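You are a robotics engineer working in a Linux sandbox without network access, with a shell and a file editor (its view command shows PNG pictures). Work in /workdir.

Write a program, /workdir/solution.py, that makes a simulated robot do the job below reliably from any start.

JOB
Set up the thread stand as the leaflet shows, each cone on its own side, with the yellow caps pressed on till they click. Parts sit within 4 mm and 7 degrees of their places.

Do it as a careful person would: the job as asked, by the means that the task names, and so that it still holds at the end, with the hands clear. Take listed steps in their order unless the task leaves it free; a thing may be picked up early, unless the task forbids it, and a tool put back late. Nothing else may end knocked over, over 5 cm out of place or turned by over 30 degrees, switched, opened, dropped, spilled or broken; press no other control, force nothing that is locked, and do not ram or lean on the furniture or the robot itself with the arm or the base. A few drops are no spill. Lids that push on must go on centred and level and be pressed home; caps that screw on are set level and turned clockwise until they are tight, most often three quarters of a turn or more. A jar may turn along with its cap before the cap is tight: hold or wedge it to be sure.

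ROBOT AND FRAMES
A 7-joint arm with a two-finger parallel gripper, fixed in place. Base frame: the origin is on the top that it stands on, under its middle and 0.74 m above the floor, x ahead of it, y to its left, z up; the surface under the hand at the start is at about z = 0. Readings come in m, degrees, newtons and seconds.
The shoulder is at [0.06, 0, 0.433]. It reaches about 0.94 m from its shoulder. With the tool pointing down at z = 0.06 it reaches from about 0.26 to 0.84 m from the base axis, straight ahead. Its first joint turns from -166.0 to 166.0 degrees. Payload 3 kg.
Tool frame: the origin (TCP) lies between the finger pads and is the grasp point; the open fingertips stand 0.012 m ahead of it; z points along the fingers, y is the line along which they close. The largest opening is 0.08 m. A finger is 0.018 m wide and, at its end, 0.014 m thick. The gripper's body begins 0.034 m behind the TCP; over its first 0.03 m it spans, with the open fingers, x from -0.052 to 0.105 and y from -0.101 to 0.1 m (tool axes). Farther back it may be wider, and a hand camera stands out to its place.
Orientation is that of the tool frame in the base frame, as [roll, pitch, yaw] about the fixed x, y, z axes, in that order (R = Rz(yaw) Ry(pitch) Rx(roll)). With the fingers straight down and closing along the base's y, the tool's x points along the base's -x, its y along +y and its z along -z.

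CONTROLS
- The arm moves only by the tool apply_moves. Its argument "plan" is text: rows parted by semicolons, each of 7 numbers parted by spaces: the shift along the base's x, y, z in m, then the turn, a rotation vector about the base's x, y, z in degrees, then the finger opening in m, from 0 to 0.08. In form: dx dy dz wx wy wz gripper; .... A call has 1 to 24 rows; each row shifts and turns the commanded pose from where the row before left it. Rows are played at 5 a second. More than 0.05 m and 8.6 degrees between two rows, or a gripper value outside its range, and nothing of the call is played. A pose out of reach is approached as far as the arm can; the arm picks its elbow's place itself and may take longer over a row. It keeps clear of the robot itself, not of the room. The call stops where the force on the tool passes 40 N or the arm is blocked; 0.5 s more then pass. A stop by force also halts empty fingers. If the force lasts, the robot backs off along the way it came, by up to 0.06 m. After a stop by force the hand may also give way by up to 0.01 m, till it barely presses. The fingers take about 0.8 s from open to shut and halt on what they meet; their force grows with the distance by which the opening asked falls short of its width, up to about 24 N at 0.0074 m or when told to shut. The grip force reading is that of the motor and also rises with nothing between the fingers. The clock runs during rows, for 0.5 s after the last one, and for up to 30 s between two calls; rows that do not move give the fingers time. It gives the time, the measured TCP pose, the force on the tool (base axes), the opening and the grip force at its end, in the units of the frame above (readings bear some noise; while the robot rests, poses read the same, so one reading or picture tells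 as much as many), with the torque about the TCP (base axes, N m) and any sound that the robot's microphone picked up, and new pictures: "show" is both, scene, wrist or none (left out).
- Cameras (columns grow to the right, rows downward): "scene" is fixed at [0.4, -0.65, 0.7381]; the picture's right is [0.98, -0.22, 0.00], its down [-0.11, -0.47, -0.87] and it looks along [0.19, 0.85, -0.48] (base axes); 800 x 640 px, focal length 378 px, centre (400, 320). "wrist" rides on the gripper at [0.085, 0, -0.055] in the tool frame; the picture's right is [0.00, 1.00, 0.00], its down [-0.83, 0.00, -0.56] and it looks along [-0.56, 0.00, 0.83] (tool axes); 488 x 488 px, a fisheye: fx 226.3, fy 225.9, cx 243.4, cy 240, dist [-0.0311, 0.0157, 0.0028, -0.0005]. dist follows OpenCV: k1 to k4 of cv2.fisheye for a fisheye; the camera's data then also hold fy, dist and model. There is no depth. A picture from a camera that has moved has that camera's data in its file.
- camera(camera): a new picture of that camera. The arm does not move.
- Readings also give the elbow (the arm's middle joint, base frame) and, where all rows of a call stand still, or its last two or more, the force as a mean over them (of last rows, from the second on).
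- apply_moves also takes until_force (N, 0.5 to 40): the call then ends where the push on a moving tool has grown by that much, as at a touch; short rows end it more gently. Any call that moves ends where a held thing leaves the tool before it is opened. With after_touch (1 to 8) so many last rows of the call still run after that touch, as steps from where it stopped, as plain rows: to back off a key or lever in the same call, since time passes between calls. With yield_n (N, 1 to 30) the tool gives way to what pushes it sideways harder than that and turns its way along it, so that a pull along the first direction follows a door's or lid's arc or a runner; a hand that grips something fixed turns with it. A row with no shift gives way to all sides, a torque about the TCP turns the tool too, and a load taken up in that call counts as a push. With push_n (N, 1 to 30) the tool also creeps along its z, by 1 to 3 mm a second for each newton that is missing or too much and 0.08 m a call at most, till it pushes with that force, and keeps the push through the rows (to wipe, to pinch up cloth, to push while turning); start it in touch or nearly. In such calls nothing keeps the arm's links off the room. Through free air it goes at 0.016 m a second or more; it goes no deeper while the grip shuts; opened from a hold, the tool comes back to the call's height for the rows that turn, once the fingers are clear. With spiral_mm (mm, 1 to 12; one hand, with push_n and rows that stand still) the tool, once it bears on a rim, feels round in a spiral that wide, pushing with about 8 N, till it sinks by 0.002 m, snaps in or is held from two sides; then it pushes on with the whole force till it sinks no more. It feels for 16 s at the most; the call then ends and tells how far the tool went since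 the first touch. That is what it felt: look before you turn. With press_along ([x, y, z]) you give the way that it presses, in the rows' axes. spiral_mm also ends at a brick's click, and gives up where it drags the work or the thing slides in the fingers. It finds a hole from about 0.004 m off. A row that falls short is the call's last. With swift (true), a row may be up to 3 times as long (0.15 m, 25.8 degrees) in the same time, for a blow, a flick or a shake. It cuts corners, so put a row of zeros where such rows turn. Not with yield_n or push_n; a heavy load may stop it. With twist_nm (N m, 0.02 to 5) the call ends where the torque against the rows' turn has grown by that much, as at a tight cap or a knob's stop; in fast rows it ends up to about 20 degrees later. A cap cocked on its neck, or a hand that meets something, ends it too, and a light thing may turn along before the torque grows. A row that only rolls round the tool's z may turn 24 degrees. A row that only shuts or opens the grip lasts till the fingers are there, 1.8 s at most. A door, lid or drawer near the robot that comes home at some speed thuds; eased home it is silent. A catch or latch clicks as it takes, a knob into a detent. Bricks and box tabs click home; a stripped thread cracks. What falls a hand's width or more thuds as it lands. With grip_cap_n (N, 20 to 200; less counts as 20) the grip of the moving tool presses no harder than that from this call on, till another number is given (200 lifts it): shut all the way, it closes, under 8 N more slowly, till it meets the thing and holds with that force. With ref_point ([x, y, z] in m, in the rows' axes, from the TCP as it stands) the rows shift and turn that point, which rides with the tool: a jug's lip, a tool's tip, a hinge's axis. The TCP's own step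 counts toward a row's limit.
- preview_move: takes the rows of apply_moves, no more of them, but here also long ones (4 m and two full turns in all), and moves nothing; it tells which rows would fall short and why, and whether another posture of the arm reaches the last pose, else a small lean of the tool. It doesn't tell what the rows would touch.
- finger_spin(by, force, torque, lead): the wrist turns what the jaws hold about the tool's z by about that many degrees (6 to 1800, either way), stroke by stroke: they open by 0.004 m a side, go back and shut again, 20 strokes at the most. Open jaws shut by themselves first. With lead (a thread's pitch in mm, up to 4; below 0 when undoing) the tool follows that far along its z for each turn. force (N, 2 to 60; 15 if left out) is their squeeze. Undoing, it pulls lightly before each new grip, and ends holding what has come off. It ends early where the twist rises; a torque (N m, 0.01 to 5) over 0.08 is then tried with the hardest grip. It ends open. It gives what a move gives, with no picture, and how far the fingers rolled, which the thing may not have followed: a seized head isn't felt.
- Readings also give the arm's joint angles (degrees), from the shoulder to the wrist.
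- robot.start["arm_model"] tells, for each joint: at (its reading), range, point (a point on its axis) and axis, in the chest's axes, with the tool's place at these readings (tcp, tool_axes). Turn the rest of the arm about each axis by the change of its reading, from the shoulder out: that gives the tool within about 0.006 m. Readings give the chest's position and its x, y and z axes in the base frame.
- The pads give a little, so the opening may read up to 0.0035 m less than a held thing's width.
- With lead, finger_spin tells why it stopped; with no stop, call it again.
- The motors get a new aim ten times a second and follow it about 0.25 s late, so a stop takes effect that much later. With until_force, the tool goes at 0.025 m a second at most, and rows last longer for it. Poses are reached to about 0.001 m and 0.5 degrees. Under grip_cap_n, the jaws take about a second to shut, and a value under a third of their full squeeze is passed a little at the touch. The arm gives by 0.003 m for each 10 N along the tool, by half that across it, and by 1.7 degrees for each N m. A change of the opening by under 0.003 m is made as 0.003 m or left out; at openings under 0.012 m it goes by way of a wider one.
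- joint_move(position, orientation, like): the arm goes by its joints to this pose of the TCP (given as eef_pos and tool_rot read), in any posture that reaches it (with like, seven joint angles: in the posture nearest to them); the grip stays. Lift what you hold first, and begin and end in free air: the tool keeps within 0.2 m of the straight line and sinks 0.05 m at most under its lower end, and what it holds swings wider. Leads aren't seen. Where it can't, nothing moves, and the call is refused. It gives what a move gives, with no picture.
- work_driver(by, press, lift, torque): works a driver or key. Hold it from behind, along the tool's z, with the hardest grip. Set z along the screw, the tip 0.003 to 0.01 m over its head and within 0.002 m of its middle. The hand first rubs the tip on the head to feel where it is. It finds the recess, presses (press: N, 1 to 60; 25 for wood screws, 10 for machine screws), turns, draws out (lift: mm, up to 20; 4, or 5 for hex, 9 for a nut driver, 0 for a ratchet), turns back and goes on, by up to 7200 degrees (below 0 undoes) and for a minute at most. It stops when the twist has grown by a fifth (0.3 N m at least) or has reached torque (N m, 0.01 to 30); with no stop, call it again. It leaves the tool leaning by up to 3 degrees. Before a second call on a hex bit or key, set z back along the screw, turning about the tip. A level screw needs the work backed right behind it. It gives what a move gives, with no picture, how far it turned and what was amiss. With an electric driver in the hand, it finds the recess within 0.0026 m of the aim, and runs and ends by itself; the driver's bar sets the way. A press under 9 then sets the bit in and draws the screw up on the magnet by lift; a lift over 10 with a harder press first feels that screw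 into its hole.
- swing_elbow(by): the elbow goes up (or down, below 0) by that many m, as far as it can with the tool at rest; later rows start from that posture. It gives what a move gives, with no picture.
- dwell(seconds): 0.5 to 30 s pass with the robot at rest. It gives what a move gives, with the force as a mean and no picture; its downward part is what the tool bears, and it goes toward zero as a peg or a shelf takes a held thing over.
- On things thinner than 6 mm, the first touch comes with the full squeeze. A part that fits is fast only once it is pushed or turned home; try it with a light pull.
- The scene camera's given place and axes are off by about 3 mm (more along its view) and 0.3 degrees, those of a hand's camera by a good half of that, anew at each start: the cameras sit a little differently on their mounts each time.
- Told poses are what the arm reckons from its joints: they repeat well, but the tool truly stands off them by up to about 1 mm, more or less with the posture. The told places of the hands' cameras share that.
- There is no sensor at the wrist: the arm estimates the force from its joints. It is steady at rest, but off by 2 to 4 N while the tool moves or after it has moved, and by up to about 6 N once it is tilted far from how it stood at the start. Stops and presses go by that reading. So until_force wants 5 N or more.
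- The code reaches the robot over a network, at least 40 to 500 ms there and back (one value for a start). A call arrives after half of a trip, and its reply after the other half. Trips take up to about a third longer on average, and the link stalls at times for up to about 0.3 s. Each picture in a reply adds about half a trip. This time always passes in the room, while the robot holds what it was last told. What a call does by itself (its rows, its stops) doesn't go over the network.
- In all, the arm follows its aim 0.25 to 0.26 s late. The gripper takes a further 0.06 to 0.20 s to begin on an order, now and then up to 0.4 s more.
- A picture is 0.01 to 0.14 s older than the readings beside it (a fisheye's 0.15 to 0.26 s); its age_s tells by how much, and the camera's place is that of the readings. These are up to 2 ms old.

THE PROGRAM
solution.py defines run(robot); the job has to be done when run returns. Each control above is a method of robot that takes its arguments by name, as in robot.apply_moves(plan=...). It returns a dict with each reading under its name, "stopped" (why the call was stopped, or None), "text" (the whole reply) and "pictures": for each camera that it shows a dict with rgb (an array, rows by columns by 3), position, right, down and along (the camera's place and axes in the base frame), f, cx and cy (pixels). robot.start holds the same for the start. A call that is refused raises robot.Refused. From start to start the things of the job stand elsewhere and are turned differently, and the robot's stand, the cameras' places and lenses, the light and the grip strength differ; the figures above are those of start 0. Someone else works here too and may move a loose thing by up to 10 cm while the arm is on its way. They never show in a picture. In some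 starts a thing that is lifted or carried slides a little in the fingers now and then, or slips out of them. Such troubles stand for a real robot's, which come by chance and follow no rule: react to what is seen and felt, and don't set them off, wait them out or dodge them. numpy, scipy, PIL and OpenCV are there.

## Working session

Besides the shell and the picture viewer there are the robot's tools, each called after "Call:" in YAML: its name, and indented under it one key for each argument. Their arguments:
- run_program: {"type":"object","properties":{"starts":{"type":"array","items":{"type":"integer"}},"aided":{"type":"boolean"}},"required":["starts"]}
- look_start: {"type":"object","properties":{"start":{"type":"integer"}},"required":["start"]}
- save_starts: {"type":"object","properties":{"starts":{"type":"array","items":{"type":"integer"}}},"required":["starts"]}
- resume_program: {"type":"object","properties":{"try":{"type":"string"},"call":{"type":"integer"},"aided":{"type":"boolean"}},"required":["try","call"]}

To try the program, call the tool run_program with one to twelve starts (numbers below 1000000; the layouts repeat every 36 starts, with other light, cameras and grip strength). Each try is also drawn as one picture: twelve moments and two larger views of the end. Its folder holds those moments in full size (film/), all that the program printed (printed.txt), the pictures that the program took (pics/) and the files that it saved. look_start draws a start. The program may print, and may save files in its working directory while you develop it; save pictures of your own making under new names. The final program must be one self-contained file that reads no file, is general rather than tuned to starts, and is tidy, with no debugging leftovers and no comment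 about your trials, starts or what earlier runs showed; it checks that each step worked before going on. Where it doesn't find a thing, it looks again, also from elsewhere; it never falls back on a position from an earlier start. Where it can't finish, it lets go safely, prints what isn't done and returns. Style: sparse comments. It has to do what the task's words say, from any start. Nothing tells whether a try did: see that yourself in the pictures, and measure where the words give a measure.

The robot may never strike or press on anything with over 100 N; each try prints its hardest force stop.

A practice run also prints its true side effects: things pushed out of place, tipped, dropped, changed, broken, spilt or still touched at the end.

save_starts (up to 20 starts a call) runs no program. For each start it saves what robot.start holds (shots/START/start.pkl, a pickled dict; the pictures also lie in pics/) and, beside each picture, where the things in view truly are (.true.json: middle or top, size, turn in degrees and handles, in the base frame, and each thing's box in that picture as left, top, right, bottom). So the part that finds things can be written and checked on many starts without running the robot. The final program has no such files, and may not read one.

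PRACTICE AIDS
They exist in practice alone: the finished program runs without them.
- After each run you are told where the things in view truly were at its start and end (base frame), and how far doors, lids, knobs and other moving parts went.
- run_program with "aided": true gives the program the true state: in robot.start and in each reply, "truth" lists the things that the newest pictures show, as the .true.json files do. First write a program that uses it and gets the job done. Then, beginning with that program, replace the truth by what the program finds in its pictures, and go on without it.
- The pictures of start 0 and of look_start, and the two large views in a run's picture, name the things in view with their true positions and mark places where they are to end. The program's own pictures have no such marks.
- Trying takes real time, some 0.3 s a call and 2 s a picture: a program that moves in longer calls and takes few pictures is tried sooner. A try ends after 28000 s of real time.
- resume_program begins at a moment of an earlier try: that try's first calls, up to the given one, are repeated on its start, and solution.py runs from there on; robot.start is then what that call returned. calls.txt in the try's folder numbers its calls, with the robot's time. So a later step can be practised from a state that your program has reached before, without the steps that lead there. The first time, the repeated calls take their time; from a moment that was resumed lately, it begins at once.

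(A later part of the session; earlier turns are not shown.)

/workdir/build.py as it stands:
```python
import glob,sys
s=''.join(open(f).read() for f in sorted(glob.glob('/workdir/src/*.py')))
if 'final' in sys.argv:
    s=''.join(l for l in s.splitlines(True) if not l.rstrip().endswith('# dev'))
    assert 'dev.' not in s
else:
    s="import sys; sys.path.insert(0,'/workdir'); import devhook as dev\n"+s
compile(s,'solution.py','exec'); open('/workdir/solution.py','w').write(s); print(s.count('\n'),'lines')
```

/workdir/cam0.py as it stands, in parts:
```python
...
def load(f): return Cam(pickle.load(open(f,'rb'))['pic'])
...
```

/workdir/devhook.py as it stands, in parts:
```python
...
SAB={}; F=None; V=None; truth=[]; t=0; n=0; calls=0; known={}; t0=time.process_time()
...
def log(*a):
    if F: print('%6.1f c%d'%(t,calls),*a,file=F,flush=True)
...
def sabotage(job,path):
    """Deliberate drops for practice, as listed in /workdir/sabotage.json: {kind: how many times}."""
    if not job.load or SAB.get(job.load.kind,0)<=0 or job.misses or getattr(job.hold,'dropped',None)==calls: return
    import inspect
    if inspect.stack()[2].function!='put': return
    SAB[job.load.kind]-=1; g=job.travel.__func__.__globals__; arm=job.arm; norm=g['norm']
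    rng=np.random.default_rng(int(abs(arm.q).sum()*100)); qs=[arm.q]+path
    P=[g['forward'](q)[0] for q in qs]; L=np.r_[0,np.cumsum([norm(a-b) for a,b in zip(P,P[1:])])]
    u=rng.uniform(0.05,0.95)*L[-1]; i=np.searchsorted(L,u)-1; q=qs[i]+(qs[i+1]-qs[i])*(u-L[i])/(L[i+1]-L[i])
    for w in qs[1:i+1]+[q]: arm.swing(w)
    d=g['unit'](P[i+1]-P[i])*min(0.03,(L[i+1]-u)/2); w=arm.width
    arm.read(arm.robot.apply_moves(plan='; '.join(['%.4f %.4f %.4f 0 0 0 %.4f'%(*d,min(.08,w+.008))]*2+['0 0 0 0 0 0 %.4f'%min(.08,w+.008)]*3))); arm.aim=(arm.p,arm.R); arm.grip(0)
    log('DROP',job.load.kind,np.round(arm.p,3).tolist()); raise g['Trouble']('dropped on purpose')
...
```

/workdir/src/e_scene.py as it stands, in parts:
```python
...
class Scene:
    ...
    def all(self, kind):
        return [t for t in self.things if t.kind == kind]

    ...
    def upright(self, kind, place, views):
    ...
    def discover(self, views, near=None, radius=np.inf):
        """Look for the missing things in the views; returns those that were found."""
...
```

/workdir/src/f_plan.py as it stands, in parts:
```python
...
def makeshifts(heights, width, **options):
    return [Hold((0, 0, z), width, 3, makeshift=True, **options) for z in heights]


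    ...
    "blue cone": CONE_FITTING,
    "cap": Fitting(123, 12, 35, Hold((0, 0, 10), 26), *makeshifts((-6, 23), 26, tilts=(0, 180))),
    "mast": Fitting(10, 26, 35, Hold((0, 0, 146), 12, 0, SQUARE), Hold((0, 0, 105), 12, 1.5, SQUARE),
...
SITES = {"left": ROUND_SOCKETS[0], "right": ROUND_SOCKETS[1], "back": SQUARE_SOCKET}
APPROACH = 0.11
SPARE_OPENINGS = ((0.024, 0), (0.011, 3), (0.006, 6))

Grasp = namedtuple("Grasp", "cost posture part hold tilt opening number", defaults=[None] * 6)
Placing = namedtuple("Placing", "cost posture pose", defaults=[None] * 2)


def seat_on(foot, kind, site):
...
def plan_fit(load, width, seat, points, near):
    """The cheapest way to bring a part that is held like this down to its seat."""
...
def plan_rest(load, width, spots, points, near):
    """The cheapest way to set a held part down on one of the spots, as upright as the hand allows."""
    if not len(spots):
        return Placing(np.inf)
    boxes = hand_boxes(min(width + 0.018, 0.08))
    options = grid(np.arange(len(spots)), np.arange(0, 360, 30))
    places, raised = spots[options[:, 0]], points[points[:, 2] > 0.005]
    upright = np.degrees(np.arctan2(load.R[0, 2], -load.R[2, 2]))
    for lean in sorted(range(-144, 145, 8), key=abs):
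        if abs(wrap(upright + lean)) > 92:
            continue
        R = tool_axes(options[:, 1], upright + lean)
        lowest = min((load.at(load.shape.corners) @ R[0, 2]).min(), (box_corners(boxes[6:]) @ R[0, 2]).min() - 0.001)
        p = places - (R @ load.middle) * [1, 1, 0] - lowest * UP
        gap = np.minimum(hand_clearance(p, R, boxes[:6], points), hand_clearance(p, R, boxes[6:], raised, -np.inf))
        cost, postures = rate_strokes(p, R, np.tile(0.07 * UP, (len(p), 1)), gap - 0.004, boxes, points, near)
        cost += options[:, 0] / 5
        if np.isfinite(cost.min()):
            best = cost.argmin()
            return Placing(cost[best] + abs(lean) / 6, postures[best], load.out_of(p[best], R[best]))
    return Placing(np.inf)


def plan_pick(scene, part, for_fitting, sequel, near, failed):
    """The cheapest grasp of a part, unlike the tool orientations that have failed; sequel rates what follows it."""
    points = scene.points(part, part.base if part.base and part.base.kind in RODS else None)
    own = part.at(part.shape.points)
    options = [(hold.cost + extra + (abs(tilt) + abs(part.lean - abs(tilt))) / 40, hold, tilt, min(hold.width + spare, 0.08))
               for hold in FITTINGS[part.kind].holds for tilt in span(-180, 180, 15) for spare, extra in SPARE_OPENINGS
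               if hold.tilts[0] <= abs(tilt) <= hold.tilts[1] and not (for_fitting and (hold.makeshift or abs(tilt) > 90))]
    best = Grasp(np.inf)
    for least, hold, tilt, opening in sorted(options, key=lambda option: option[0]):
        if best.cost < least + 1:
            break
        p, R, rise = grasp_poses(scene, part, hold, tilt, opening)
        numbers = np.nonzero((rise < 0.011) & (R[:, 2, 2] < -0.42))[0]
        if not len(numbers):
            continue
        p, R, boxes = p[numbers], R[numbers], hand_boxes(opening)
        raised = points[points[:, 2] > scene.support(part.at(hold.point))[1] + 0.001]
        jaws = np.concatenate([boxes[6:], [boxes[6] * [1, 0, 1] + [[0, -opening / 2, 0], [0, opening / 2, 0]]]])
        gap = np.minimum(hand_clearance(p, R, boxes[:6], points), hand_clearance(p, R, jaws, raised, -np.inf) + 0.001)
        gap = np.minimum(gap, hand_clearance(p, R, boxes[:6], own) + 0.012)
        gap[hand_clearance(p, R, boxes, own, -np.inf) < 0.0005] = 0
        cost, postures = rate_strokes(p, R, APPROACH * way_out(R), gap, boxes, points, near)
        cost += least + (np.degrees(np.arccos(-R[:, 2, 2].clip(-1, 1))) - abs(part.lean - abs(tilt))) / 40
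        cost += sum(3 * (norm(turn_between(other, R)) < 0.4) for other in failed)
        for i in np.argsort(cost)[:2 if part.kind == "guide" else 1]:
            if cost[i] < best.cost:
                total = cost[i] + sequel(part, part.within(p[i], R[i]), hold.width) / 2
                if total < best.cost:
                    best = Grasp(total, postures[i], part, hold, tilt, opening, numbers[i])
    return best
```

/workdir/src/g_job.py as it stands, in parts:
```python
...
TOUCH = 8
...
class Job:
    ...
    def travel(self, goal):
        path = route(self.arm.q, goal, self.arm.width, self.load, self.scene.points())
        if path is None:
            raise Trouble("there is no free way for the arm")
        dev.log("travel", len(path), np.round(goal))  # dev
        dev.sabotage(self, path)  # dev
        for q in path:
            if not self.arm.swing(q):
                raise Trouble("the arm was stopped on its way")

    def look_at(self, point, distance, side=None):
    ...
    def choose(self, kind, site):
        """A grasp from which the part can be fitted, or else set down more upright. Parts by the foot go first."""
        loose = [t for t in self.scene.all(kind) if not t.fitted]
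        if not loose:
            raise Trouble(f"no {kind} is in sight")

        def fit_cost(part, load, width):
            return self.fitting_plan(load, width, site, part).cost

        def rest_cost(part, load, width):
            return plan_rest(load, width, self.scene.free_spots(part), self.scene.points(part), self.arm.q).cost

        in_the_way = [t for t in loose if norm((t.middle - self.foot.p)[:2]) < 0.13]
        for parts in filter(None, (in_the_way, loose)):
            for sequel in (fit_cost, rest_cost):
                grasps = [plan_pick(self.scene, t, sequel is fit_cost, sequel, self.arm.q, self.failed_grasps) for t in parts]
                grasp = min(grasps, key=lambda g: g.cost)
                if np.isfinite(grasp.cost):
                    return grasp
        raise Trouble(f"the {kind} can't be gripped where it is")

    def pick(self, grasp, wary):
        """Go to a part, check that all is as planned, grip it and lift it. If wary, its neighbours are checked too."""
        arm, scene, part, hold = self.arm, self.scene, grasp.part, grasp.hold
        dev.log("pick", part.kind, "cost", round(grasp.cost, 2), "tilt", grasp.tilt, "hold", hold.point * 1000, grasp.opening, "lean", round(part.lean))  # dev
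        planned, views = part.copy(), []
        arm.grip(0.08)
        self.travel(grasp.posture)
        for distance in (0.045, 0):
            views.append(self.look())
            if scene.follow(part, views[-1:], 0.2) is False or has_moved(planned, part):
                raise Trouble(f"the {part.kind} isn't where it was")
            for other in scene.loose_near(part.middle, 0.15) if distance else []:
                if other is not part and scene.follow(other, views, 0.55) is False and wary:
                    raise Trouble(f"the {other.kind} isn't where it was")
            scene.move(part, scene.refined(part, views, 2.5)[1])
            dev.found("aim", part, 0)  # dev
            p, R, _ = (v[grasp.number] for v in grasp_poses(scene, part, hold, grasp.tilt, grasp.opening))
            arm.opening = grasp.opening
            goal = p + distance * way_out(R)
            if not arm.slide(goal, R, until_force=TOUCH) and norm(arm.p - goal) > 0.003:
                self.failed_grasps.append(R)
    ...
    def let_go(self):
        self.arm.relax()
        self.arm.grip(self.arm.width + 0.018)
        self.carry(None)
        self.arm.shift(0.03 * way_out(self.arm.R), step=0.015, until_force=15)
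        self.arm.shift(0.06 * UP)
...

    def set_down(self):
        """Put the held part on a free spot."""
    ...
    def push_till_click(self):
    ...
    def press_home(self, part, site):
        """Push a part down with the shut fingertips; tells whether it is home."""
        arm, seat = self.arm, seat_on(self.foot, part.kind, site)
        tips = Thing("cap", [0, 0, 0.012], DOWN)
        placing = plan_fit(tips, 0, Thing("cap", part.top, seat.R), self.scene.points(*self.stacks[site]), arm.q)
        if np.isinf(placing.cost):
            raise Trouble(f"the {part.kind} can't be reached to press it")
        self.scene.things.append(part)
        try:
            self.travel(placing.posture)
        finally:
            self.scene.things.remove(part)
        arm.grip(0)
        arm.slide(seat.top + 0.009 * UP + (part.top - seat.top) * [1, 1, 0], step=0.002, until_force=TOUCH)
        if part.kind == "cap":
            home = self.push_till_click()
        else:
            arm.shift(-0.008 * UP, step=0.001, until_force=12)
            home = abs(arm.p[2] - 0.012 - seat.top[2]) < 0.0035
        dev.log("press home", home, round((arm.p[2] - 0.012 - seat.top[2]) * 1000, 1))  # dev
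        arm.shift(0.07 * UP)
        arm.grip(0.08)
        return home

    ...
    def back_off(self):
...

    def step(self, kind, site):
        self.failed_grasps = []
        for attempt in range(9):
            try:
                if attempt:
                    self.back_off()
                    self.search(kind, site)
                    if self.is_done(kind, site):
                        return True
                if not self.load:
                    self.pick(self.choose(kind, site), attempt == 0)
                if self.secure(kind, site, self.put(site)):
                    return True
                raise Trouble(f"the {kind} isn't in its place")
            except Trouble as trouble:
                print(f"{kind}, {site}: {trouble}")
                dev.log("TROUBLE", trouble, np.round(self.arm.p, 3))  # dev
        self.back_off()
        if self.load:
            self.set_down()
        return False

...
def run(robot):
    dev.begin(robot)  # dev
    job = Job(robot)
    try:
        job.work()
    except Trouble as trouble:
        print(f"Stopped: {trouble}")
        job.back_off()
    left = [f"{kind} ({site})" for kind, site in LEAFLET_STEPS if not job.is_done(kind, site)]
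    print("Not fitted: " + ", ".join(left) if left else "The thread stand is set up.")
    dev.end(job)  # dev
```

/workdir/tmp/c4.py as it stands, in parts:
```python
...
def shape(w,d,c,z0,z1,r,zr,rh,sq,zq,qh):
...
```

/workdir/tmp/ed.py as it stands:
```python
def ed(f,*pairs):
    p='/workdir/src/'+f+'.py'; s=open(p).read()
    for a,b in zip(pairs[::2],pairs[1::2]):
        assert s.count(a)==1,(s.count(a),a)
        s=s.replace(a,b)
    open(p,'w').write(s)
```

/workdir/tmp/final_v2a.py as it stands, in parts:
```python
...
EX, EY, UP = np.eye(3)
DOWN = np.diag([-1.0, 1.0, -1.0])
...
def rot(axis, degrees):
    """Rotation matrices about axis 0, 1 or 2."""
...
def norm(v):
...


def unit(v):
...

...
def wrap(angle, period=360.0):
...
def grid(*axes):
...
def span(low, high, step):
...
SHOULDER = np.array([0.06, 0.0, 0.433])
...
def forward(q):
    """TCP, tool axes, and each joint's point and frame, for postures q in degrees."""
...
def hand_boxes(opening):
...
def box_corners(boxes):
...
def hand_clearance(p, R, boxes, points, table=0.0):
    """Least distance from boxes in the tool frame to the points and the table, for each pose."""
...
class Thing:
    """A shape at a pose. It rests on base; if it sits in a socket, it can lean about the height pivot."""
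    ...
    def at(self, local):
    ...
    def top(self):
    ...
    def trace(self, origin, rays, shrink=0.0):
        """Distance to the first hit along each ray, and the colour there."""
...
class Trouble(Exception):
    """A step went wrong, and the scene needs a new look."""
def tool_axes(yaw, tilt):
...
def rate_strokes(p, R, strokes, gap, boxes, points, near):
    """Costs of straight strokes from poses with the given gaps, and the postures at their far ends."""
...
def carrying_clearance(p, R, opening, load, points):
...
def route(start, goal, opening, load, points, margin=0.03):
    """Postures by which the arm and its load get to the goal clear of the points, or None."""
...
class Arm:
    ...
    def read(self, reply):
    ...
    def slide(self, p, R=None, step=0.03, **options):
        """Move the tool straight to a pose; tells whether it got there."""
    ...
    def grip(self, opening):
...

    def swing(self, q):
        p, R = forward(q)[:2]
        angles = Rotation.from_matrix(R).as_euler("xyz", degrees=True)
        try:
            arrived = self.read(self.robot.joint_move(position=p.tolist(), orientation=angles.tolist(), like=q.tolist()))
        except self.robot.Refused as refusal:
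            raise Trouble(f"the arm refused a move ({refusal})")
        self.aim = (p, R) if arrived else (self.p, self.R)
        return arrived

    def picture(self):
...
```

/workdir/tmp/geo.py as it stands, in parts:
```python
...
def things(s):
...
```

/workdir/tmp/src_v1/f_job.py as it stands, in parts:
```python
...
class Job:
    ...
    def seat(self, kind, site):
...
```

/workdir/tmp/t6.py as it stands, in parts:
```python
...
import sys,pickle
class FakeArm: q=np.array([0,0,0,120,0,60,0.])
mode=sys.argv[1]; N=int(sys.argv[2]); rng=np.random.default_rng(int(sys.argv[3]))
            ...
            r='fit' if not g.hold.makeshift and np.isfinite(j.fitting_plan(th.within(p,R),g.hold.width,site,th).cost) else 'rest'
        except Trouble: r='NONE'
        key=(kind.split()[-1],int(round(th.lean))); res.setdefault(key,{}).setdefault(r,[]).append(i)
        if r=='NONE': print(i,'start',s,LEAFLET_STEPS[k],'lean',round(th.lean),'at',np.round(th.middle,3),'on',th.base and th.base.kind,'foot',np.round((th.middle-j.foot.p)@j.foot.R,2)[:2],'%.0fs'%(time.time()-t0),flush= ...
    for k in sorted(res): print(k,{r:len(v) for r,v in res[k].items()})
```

View /workdir/tmp/m.png

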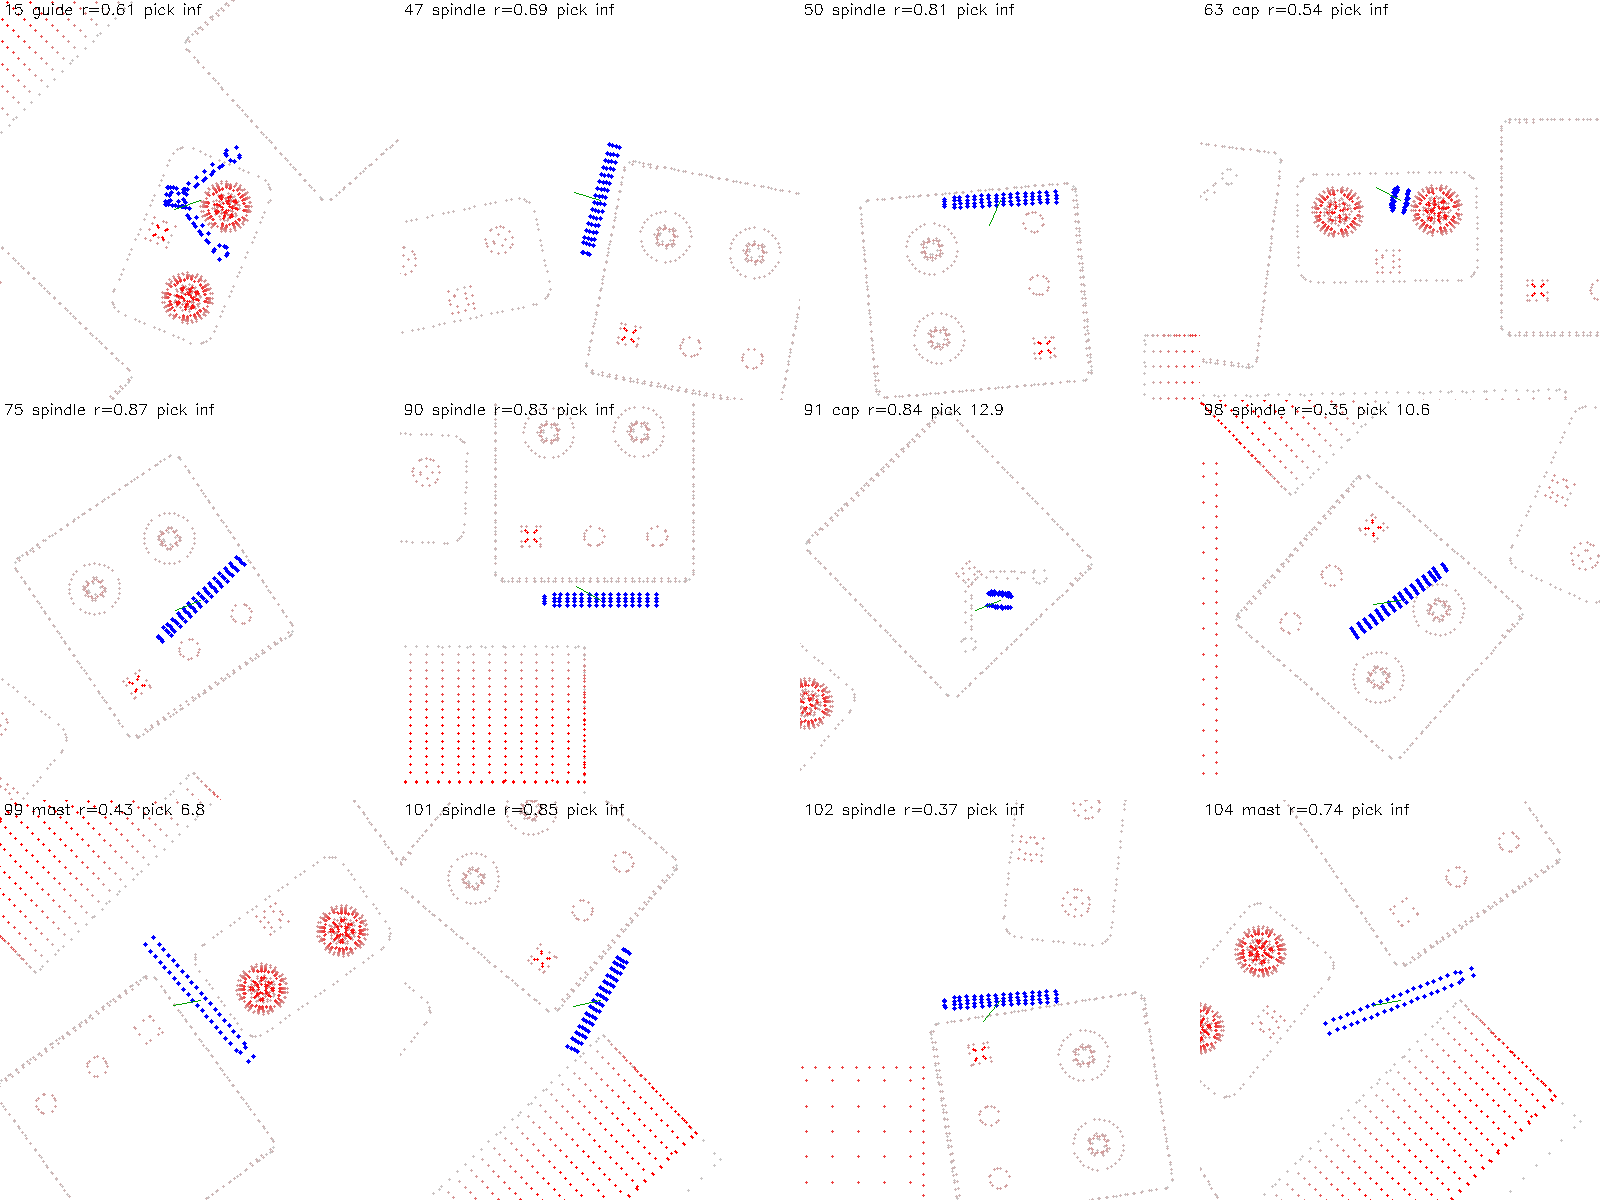

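```bash
cd /workdir; python3 - <<'E'
exec(open('/workdir/tmp/ed.py').read())
ed('f_plan','''    best = Grasp(np.inf)
    for least, hold, tilt, opening in sorted(options, key=lambda option: option[0]):
        if best.cost < least + 1:
''','''    best, rated = Grasp(np.inf), 0
    for least, hold, tilt, opening in sorted(options, key=lambda option: option[0]):
        if best.cost < least + 1 or rated > (200 if for_fitting else 16):
''','''            if cost[i] < best.cost:
''','''            if cost[i] < best.cost:
                rated += 1
''','''        if abs(wrap(upright + lean)) > 92:
            continue
        R = tool_axes(options[:, 1], upright + lean)
        lowest = min((load.at(load.shape.corners) @ R[0, 2]).min(), (box_corners(boxes[6:]) @ R[0, 2]).min() - 0.001)
''','''        R = tool_axes(options[:, 1], upright + lean)
        lowest = min((load.at(load.shape.corners) @ R[0, 2]).min(), (box_corners(boxes[6:]) @ R[0, 2]).min() - 0.001)
        if abs(wrap(upright + lean)) > 92 or (box_corners(boxes[:6]) @ R[0, 2]).min() < lowest + 0.006:
            continue
''',
'''*makeshifts((-6, 23), 26, tilts=(0, 180))''','''*makeshifts((-6, 23), 26)''')
open('/workdir/src/f_plan.py','a').write('''

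def plan_press(spots, stroke, points, near):
    """The cheapest way to set the shut fingertips on one of the spots and move them by the stroke."""
    options = grid(np.arange(len(spots)), np.arange(0, 360, 15), (-40, -20, 0, 20, 40))
    R, boxes = tool_axes(options[:, 1], options[:, 2]), hand_boxes(0)
    p = spots[options[:, 0]] - R @ FINGERTIPS + 0.009 * np.sin(np.radians(abs(options[:, 2:]))) * UP
    gap = np.minimum(*(hand_clearance(p + part * stroke, R, boxes[:6], points) for part in (0, 1)))
    gap = np.minimum(gap, hand_clearance(p, R, boxes[6:], points) + 0.003)
    cost, postures = rate_strokes(p, R, np.tile(0.06 * UP, (len(p), 1)), gap, boxes, points, near)
    cost += abs(options[:, 2]) / 10 + options[:, 0]
    return Press(cost.min(), postures[cost.argmin()], p[cost.argmin()], stroke)


def plan_drag(scene, part, near):
    """A way to press on top of a part and draw it towards the open."""
    points, own = scene.points(part), part.at(part.shape.points)
    walls = points[(points[:, 2] > part.lowest + 0.003) & (norm(points - part.middle) < 0.3), :2]

    def room(shift):
        return norm(walls - (own + shift)[:, None, :2]).min(1, initial=0.08)

    def gain(shift):
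        return room(shift).mean() + room(shift).min() - max(abs(norm((part.middle + shift)[:2]) - 0.55), 0.15) / 2

    tops = part.at(np.outer((0.5, 0.2, 0.8), part.shape.height * UP)) + UP
    tops[:, 2] -= [part.trace(top, -UP[None])[0][0] for top in tops]
    strokes = [s for s in rot(2, np.arange(0, 360, 20)) @ (DRAG * EX)
               if min(room(k * s).min() for k in (0.25, 0.5, 0.75)) > min(room(0).min(), 0.006) - 0.001]
    for stroke in sorted(strokes, key=gain, reverse=True)[:4]:
        press = plan_press(tops[np.isfinite(tops[:, 2])], stroke, points, near)
        if np.isfinite(press.cost):
            return press
    return Press(np.inf)
''')
ed('f_plan','''APPROACH = 0.11
''','''APPROACH = 0.11
DRAG = 0.045
FINGERTIPS = np.array([0, 0, 0.012])
''','''defaults=[None] * 2)
''','''defaults=[None] * 2)
Press = namedtuple("Press", "cost posture p stroke", defaults=[None] * 3)
''')
ed('d_motion','''    def swing(self, q):
        p, R = forward(q)[:2]
''','''    def swing(self, q):
        """Move by the joints; tells whether the arm took the order."""
        p, R = forward(q)[:2]
''','''        except self.robot.Refused as refusal:
            raise Trouble(f"the arm refused a move ({refusal})")
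        self.aim = (p, R) if arrived else (self.p, self.R)
        return arrived
''','''        except self.robot.Refused:
            dev.log("REFUSED", np.round(self.q), np.round(q))  # dev
            return False
        self.aim = (p, R) if arrived else (self.p, self.R)
        if not arrived:
            raise Trouble("the part slipped out" if self.slipped else "the arm was stopped on its way")
        return True
''')
ed('g_job','''        path = route(self.arm.q, goal, self.arm.width, self.load, self.scene.points())
        if path is None:
            raise Trouble("there is no free way for the arm")
        dev.log("travel", len(path), np.round(goal))  # dev
        dev.sabotage(self, path)  # dev
        for q in path:
            if not self.arm.swing(q):
                raise Trouble("the arm was stopped on its way")
''','''        for _ in range(4):
            path = route(self.arm.q, goal, self.arm.width, self.load, self.scene.points())
            dev.log("travel" if path else "NO ROUTE", path and len(path), np.round(self.arm.q), np.round(goal))  # dev
            dev.sabotage(self, path)  # dev
            if path and all(self.arm.swing(q) for q in path):
                return
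            self.make_room()
        raise Trouble("there is no free way for the arm")

    def make_room(self):
        """Move the hand straight towards the open space over the table."""
        arm, out = self.arm, (self.arm.p - SHOULDER) * [1, 1, 0]
        pull = unit(out) * np.clip(0.48 - norm(out), -0.1, 0.1)
        rise = np.clip(0.4 - arm.p[2], 0, 0.1) * UP
        for shift in (rise + pull, rise + pull / 3, rise / 3 + pull, rise / 3):
            p = arm.p + span(0, 1, 0.1)[:, None] * shift
            gaps = carrying_clearance(p, np.tile(arm.R, (len(p), 1, 1)), arm.width, self.load, self.scene.points())
            if gaps.min() > min(gaps[0] - 0.002, 0.015):
                arm.shift(shift, until_force=15)
                return
''',
'''        """A grasp from which the part can be fitted, or else set down more upright. Parts by the foot go first."""
''','''        """A grasp from which the part can be fitted, or else set down elsewhere. Parts by the foot go first."""
''',
'''                if np.isfinite(grasp.cost):
                    return grasp
        raise Trouble(f"the {kind} can't be gripped where it is")
''','''                if np.isfinite(grasp.cost):
                    return grasp
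        self.drag(loose[0])
        raise Trouble(f"the {kind} had to be drawn out")

    def touch(self, press):
        """Come down on a spot with the shut fingertips."""
        self.arm.grip(0)
        self.travel(press.posture)
        self.arm.slide(press.p + 0.012 * UP, until_force=TOUCH)
        self.arm.slide(press.p - 0.006 * UP, step=0.001, until_force=TOUCH)

    def drag(self, part):
        press = plan_drag(self.scene, part, self.arm.q)
        if np.isinf(press.cost):
            raise Trouble(f"the {part.kind} can't be reached where it is")
        dev.log("drag", part.kind, round(press.cost, 1), np.round(press.p, 3), np.round(press.stroke, 3))  # dev
        self.touch(press)
        dev.log("touched", np.round((self.arm.p - press.p) * 1000, 1), self.arm.force)  # dev
        self.arm.slide(self.arm.p - 0.002 * UP)
        self.arm.shift(press.stroke, step=0.004, until_force=25)
        dev.log("dragged", np.round((self.arm.p - press.p) * 1000, 1), self.arm.force)  # dev
        self.arm.shift(0.06 * UP)
''',
'''        tips = Thing("cap", [0, 0, 0.012], DOWN)
        placing = plan_fit(tips, 0, Thing("cap", part.top, seat.R), self.scene.points(*self.stacks[site]), arm.q)
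        if np.isinf(placing.cost):
            raise Trouble(f"the {part.kind} can't be reached to press it")
        self.scene.things.append(part)
        try:
            self.travel(placing.posture)
        finally:
            self.scene.things.remove(part)
        arm.grip(0)
        arm.slide(seat.top + 0.009 * UP + (part.top - seat.top) * [1, 1, 0], step=0.002, until_force=TOUCH)
        if part.kind == "cap":
            home = self.push_till_click()
        else:
            arm.shift(-0.008 * UP, step=0.001, until_force=12)
            home = abs(arm.p[2] - 0.012 - seat.top[2]) < 0.0035
        dev.log("press home", home, round((arm.p[2] - 0.012 - seat.top[2]) * 1000, 1))  # dev
''','''        press = plan_press(part.top[None], seat.top - part.top, self.scene.points(*self.stacks[site]), arm.q)
        if np.isinf(press.cost):
            raise Trouble(f"the {part.kind} can't be reached to press it")
        self.scene.ghosts.append(part)
        self.touch(press)
        self.scene.ghosts.remove(part)
        if part.kind == "cap":
            home = self.push_till_click()
        else:
            arm.slide(press.p + (press.stroke[2] - 0.005) * UP, step=0.001, until_force=12)
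            home = arm.p[2] < press.p[2] + press.stroke[2] + 0.0035
        dev.log("press home", home, round((arm.p[2] - press.p[2] - press.stroke[2]) * 1000, 1))  # dev
''')
E
python3 - <<'E'
import re
s=open('/workdir/devhook.py').read()
s=s.replace("if not job.load or SAB","if not path or not job.load or SAB"); open('/workdir/devhook.py','w').write(s)
s=open('/workdir/tmp/t6.py').read()
s=s.replace("        except Trouble: r='NONE'","        except Trouble: r='drag' if np.isfinite(plan_drag(j.scene,th,j.arm.q).cost) else 'NONE'").replace("if r=='NONE':","if r=='NONE' or time.time()-t0>15:").replace("class FakeArm","Job.drag=lambda *a:0\nclass FakeArm").replace("print(i,'start'","print(i,r,'start'")
open('/workdir/tmp/t6.py','w').write(s)
E
export OMP_NUM_THREADS=1 OPENBLAS_NUM_THREADS=1; (python3 tmp/t6.py m 250 1 > tmp/o_m.txt 2>&1 &); timeout 560 python3 tmp/t6.py f 150 1 > tmp/o_f.txt 2>&1; cat tmp/o_m.txt tmp/o_f.txt
```

```text
117 NONE start 23 ('cap', 'right') lean 0 at [0.844 0.376 0.012] on cone tray foot [ 0.36 -0.14] 2s
('cap', 0) {'fit': 66, 'NONE': 1, 'drag': 2}
('cone', 0) {'fit': 74}
('guide', 0) {'fit': 32}
('holder', 0) {'fit': 75}
50 NONE start 30 ('spindle', 'left') lean 90 at [0.3   0.751 0.01 ] on spindle tray foot [-0.36 -0.02] 1s
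110 NONE start 35 ('cap', 'left') lean 0 at [ 0.319 -0.285  0.019] on foot foot [0.08 0.  ] 3s
('cap', 0) {'fit': 9, 'NONE': 1}
('cap', 90) {'fit': 6, 'drag': 1, 'rest': 1}
('cap', 180) {'rest': 8}
('cone', 0) {'fit': 14}
('cone', 95) {'rest': 1, 'fit': 8}
('cone', 180) {'rest': 16}
('guide', 0) {'fit': 4}
('guide', 167) {'rest': 5, 'drag': 2}
('holder', 0) {'fit': 5}
('holder', 90) {'fit': 13, 'rest': 5}
('holder', 180) {'rest': 10}
('mast', 90) {'fit': 5, 'rest': 6, 'drag': 1}
('spindle', 90) {'rest': 10, 'fit': 11, 'drag': 7, 'NONE': 1}
```

```bash
cd /workdir; python3 - <<'E'
exec(open('/workdir/tmp/ed.py').read())
ed('g_job','''        for attempt in range(9):''','''        for attempt in range(12):''',
'''        self.back_off()
        if self.load:
            self.set_down()
        return False
''','''        self.free_hand()
        return False
''',
'''    def step(self, kind, site):
''','''    def free_hand(self):
        """Put down whatever is held, if need be right below the hand."""
        self.back_off()
        if self.load:
            try:
                self.set_down()
            except Trouble:
                self.arm.shift(-self.arm.p[2] * UP, until_force=TOUCH)
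                self.let_go()

    def step(self, kind, site):
''',
'''        print(f"Stopped: {trouble}")
        job.back_off()
''','''        print(f"Stopped: {trouble}")
        job.free_hand()
''')
E
python3 build.py; cat > tmp/ev.sh <<'E'
#!/bin/bash
# the unusual events of a run
for d in /workdir/runs/$(printf %03d $1)_start${2:-*}; do echo "== $(basename $d)"
awk '/TROUBLE|DROP/{f=1} /DROP|TROUBLE|REFUSED|NO ROUTE|MOVED|set down|drag|touched|press home|slid |thud|END/{print;next} f&&/discover.*True|pick |gripped|on site|peck|DOUBT/{print} /on site/{if($0!~/ 0\.[01][0-9] /)f=0}' $d/log.txt | sed 's/hold \[ *[-0-9.]* *[-0-9.]* *\([-0-9.]*\) *\] \(0\.[0-9][0-9][0-9]\)[0-9]*/hold \1 \2/; s/  */ /g' | cut -c1-120 | grep -v -E "thud|dropped on purpose"; done
E
chmod +x tmp/ev.sh
```

```text
1889 lines
```

Call:
run_program:
  starts: [4,6,8]
  aided: true

```text
start 4: the program ran to its end; ended at 1845 s after 1049 calls; force stops 0; side effects: none; picture: runs/020_start4/film.png
truly, at the start (base frame, m): thread stand foot middle [0.258, -0.414, 0.018], turned -114.0 degrees; cone spindle middle [0.36, -0.063, 0.067], turned -92.0 degrees; cone holder middle [0.245, -0.079, 0.018], turned -92.0 degrees; red thread cone middle [0.344, -0.726, 0.044], turned -83.0 degrees; cone spindle middle [0.358, -0.133, 0.067], turned -92.0 degrees; cone holder middle [0.241, -0.179, 0.018], turned -92.0 degrees; blue thread cone middle [0.331, -0.617, 0.044], turned -83.0 degrees; guide mast middle [0.355, -0.203, 0.091], turned -92.0 degrees; thread guide middle [0.211, -0.687, 0.013], turned -83.0 degrees; spindle cap middle [0.254, -0.606, 0.013], turned -83.0 degrees; spindle cap middle [0.272, -0.755, 0.013], turned -83.0 degrees; spindle tray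 middle [0.288, -0.13, 0.014], turned -92.0 degrees; thread cone tray middle [0.268, -0.68, 0.007], turned -83.0 degrees; thread stand leaflet middle [0.555, -0.432, 0.133], turned -88.0 degrees
truly, at the end (base frame, m): thread stand foot middle [0.258, -0.414, 0.018], turned -114.0 degrees; cone spindle middle [0.219, -0.456, 0.073], turned -69.0 degrees; cone holder middle [0.219, -0.456, 0.042], turned -68.0 degrees; red thread cone middle [0.264, -0.355, 0.078], turned -11.0 degrees; cone holder middle [0.264, -0.356, 0.042], turned -117.0 degrees; blue thread cone middle [0.219, -0.456, 0.078], turned -92.0 degrees; guide mast middle [0.294, -0.43, 0.097], turned -114.0 degrees; thread guide middle [0.269, -0.419, 0.172], turned -114.0 degrees; spindle cap middle [0.26, -0.395, 0.019], turned -38.0 degrees; spindle cap middle [0.264, -0.356, 0.132], turned -78.0 degrees; thread stand leaflet middle [0.555, -0.432, 0.133], turned -88.0 degrees; thread cone tray middle [0.268, -0.68, 0.007], turned -83.0 degrees; spindle tray middle [0.305, -0.102, 0.014], turned -82.0 degrees
spindle, left: dropped on purpose
holder, left: dropped on purpose
holder, right: the holder isn't where it was
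holder, right: the holder isn't where it was
holder, right: the holder isn't where it was
red cone, left: dropped on purpose
red cone, left: the red cone had to be drawn out
cap, left: dropped on purpose
cap, right: the cap needs another grip
cap, right: the cap won't go on
cap, right: the cap won't go on
cap, right: the cap needs another grip
cap, right: the cap needs another grip
cap, right: there is no free way for the arm
cap, right: the cap won't go on
cap, right: there is no free way for the arm
cap, right: the cap isn't in its place
cap, right: the cap can't be reached where it is
cap, right: the cap can't be reached where it is
cap, right: the cap can't be reached where it is
mast, back: dropped on purpose
guide, back: dropped on purpose
Not fitted: cap (right)

start 6: the program ran to its end; ended at 1380 s after 732 calls; force stops 0; side effects: none; picture: runs/020_start6/film.png
truly, at the start (base frame, m): thread stand foot middle [0.49, 0.195, 0.018], turned -120.0 degrees; cone spindle middle [0.779, 0.355, 0.067], turned -146.0 degrees; cone holder middle [0.697, 0.439, 0.018], turned -146.0 degrees; red thread cone middle [0.347, -0.091, 0.044], turned -134.0 degrees; cone spindle middle [0.721, 0.316, 0.067], turned -146.0 degrees; cone holder middle [0.615, 0.383, 0.018], turned -146.0 degrees; blue thread cone middle [0.423, -0.012, 0.044], turned -134.0 degrees; guide mast middle [0.663, 0.277, 0.091], turned -146.0 degrees; thread guide middle [0.293, 0.037, 0.013], turned -134.0 degrees; spindle cap middle [0.383, 0.055, 0.013], turned -134.0 degrees; spindle cap middle [0.279, -0.054, 0.013], turned -134.0 degrees; spindle tray middle [0.681, 0.374, 0.014], turned -146.0 degrees; thread cone tray middle [0.335, -0.003, 0.007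], turned -134.0 degrees; thread stand leaflet middle [0.713, -0.004, 0.133], turned -134.0 degrees
truly, at the end (base frame, m): thread stand foot middle [0.49, 0.194, 0.018], turned -120.0 degrees; cone holder middle [0.501, 0.251, 0.042], turned -131.0 degrees; red thread cone middle [0.501, 0.251, 0.078], turned 123.0 degrees; cone holder middle [0.446, 0.155, 0.042], turned -178.0 degrees; blue thread cone middle [0.446, 0.155, 0.078], turned -92.0 degrees; guide mast middle [0.524, 0.174, 0.097], turned 151.0 degrees; thread guide middle [0.5, 0.188, 0.172], turned -119.0 degrees; spindle cap middle [0.447, 0.155, 0.132], turned 11.0 degrees; spindle cap middle [0.501, 0.251, 0.132], turned 139.0 degrees; thread stand leaflet middle [0.713, -0.004, 0.133], turned -134.0 degrees; thread cone tray middle [0.335, -0.003, 0.007], turned -134.0 degrees; spindle tray middle [0.681, 0.374, 0.014], turned -146.0 degrees
spindle, left: dropped on purpose
spindle, right: the spindle won't go on
spindle, right: the spindle won't go on
spindle, right: the spindle needs another grip
holder, left: dropped on purpose
red cone, left: dropped on purpose
blue cone, right: the blue cone isn't where it was
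cap, left: dropped on purpose
mast, back: dropped on purpose
guide, back: dropped on purpose
guide, back: there is no free way for the arm
guide, back: the guide needs another grip
The thread stand is set up.

start 8: the program ran to its end; ended at 1004 s after 513 calls; force stops 0; side effects: none; picture: runs/020_start8/film.png
truly, at the start (base frame, m): thread stand foot middle [0.508, 0.158, 0.018], turned -3.0 degrees; cone spindle middle [0.188, 0.277, 0.067], turned -1.0 degrees; cone holder middle [0.205, 0.162, 0.018], turned -1.0 degrees; red thread cone middle [0.841, 0.234, 0.044], turned -13.0 degrees; cone spindle middle [0.258, 0.275, 0.067], turned -1.0 degrees; cone holder middle [0.305, 0.159, 0.018], turned -1.0 degrees; blue thread cone middle [0.734, 0.259, 0.044], turned -13.0 degrees; guide mast middle [0.328, 0.274, 0.091], turned -1.0 degrees; thread guide middle [0.758, 0.122, 0.013], turned -13.0 degrees; spindle cap middle [0.697, 0.19, 0.013], turned -13.0 degrees; spindle cap middle [0.843, 0.156, 0.013], turned -13.0 degrees; spindle tray middle [0.256, 0.205, 0.014], turned -1.0 degrees; thread stand leaflet middle [0.481, 0.459, 0.133], turned 0.0 degrees
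truly, at the end (base frame, m): thread stand foot middle [0.508, 0.158, 0.018], turned -3.0 degrees; cone holder middle [0.562, 0.138, 0.042], turned -5.0 degrees; red thread cone middle [0.452, 0.143, 0.078], turned -93.0 degrees; cone holder middle [0.452, 0.143, 0.042], turned 115.0 degrees; blue thread cone middle [0.562, 0.138, 0.078], turned -35.0 degrees; guide mast middle [0.51, 0.197, 0.097], turned -4.0 degrees; thread guide middle [0.508, 0.169, 0.172], turned -4.0 degrees; spindle cap middle [0.562, 0.137, 0.132], turned 21.0 degrees; spindle cap middle [0.452, 0.143, 0.132], turned 136.0 degrees; thread stand leaflet middle [0.481, 0.459, 0.133], turned 0.0 degrees; spindle tray middle [0.256, 0.206, 0.014], turned -1.0 degrees; thread cone tray middle [0.772, 0.178, 0.007], turned -13.0 degrees
spindle, left: dropped on purpose
holder, left: dropped on purpose
red cone, left: dropped on purpose
blue cone, right: the blue cone didn't come along
cap, left: dropped on purpose
mast, back: dropped on purpose
guide, back: dropped on purpose
The thread stand is set up.
```

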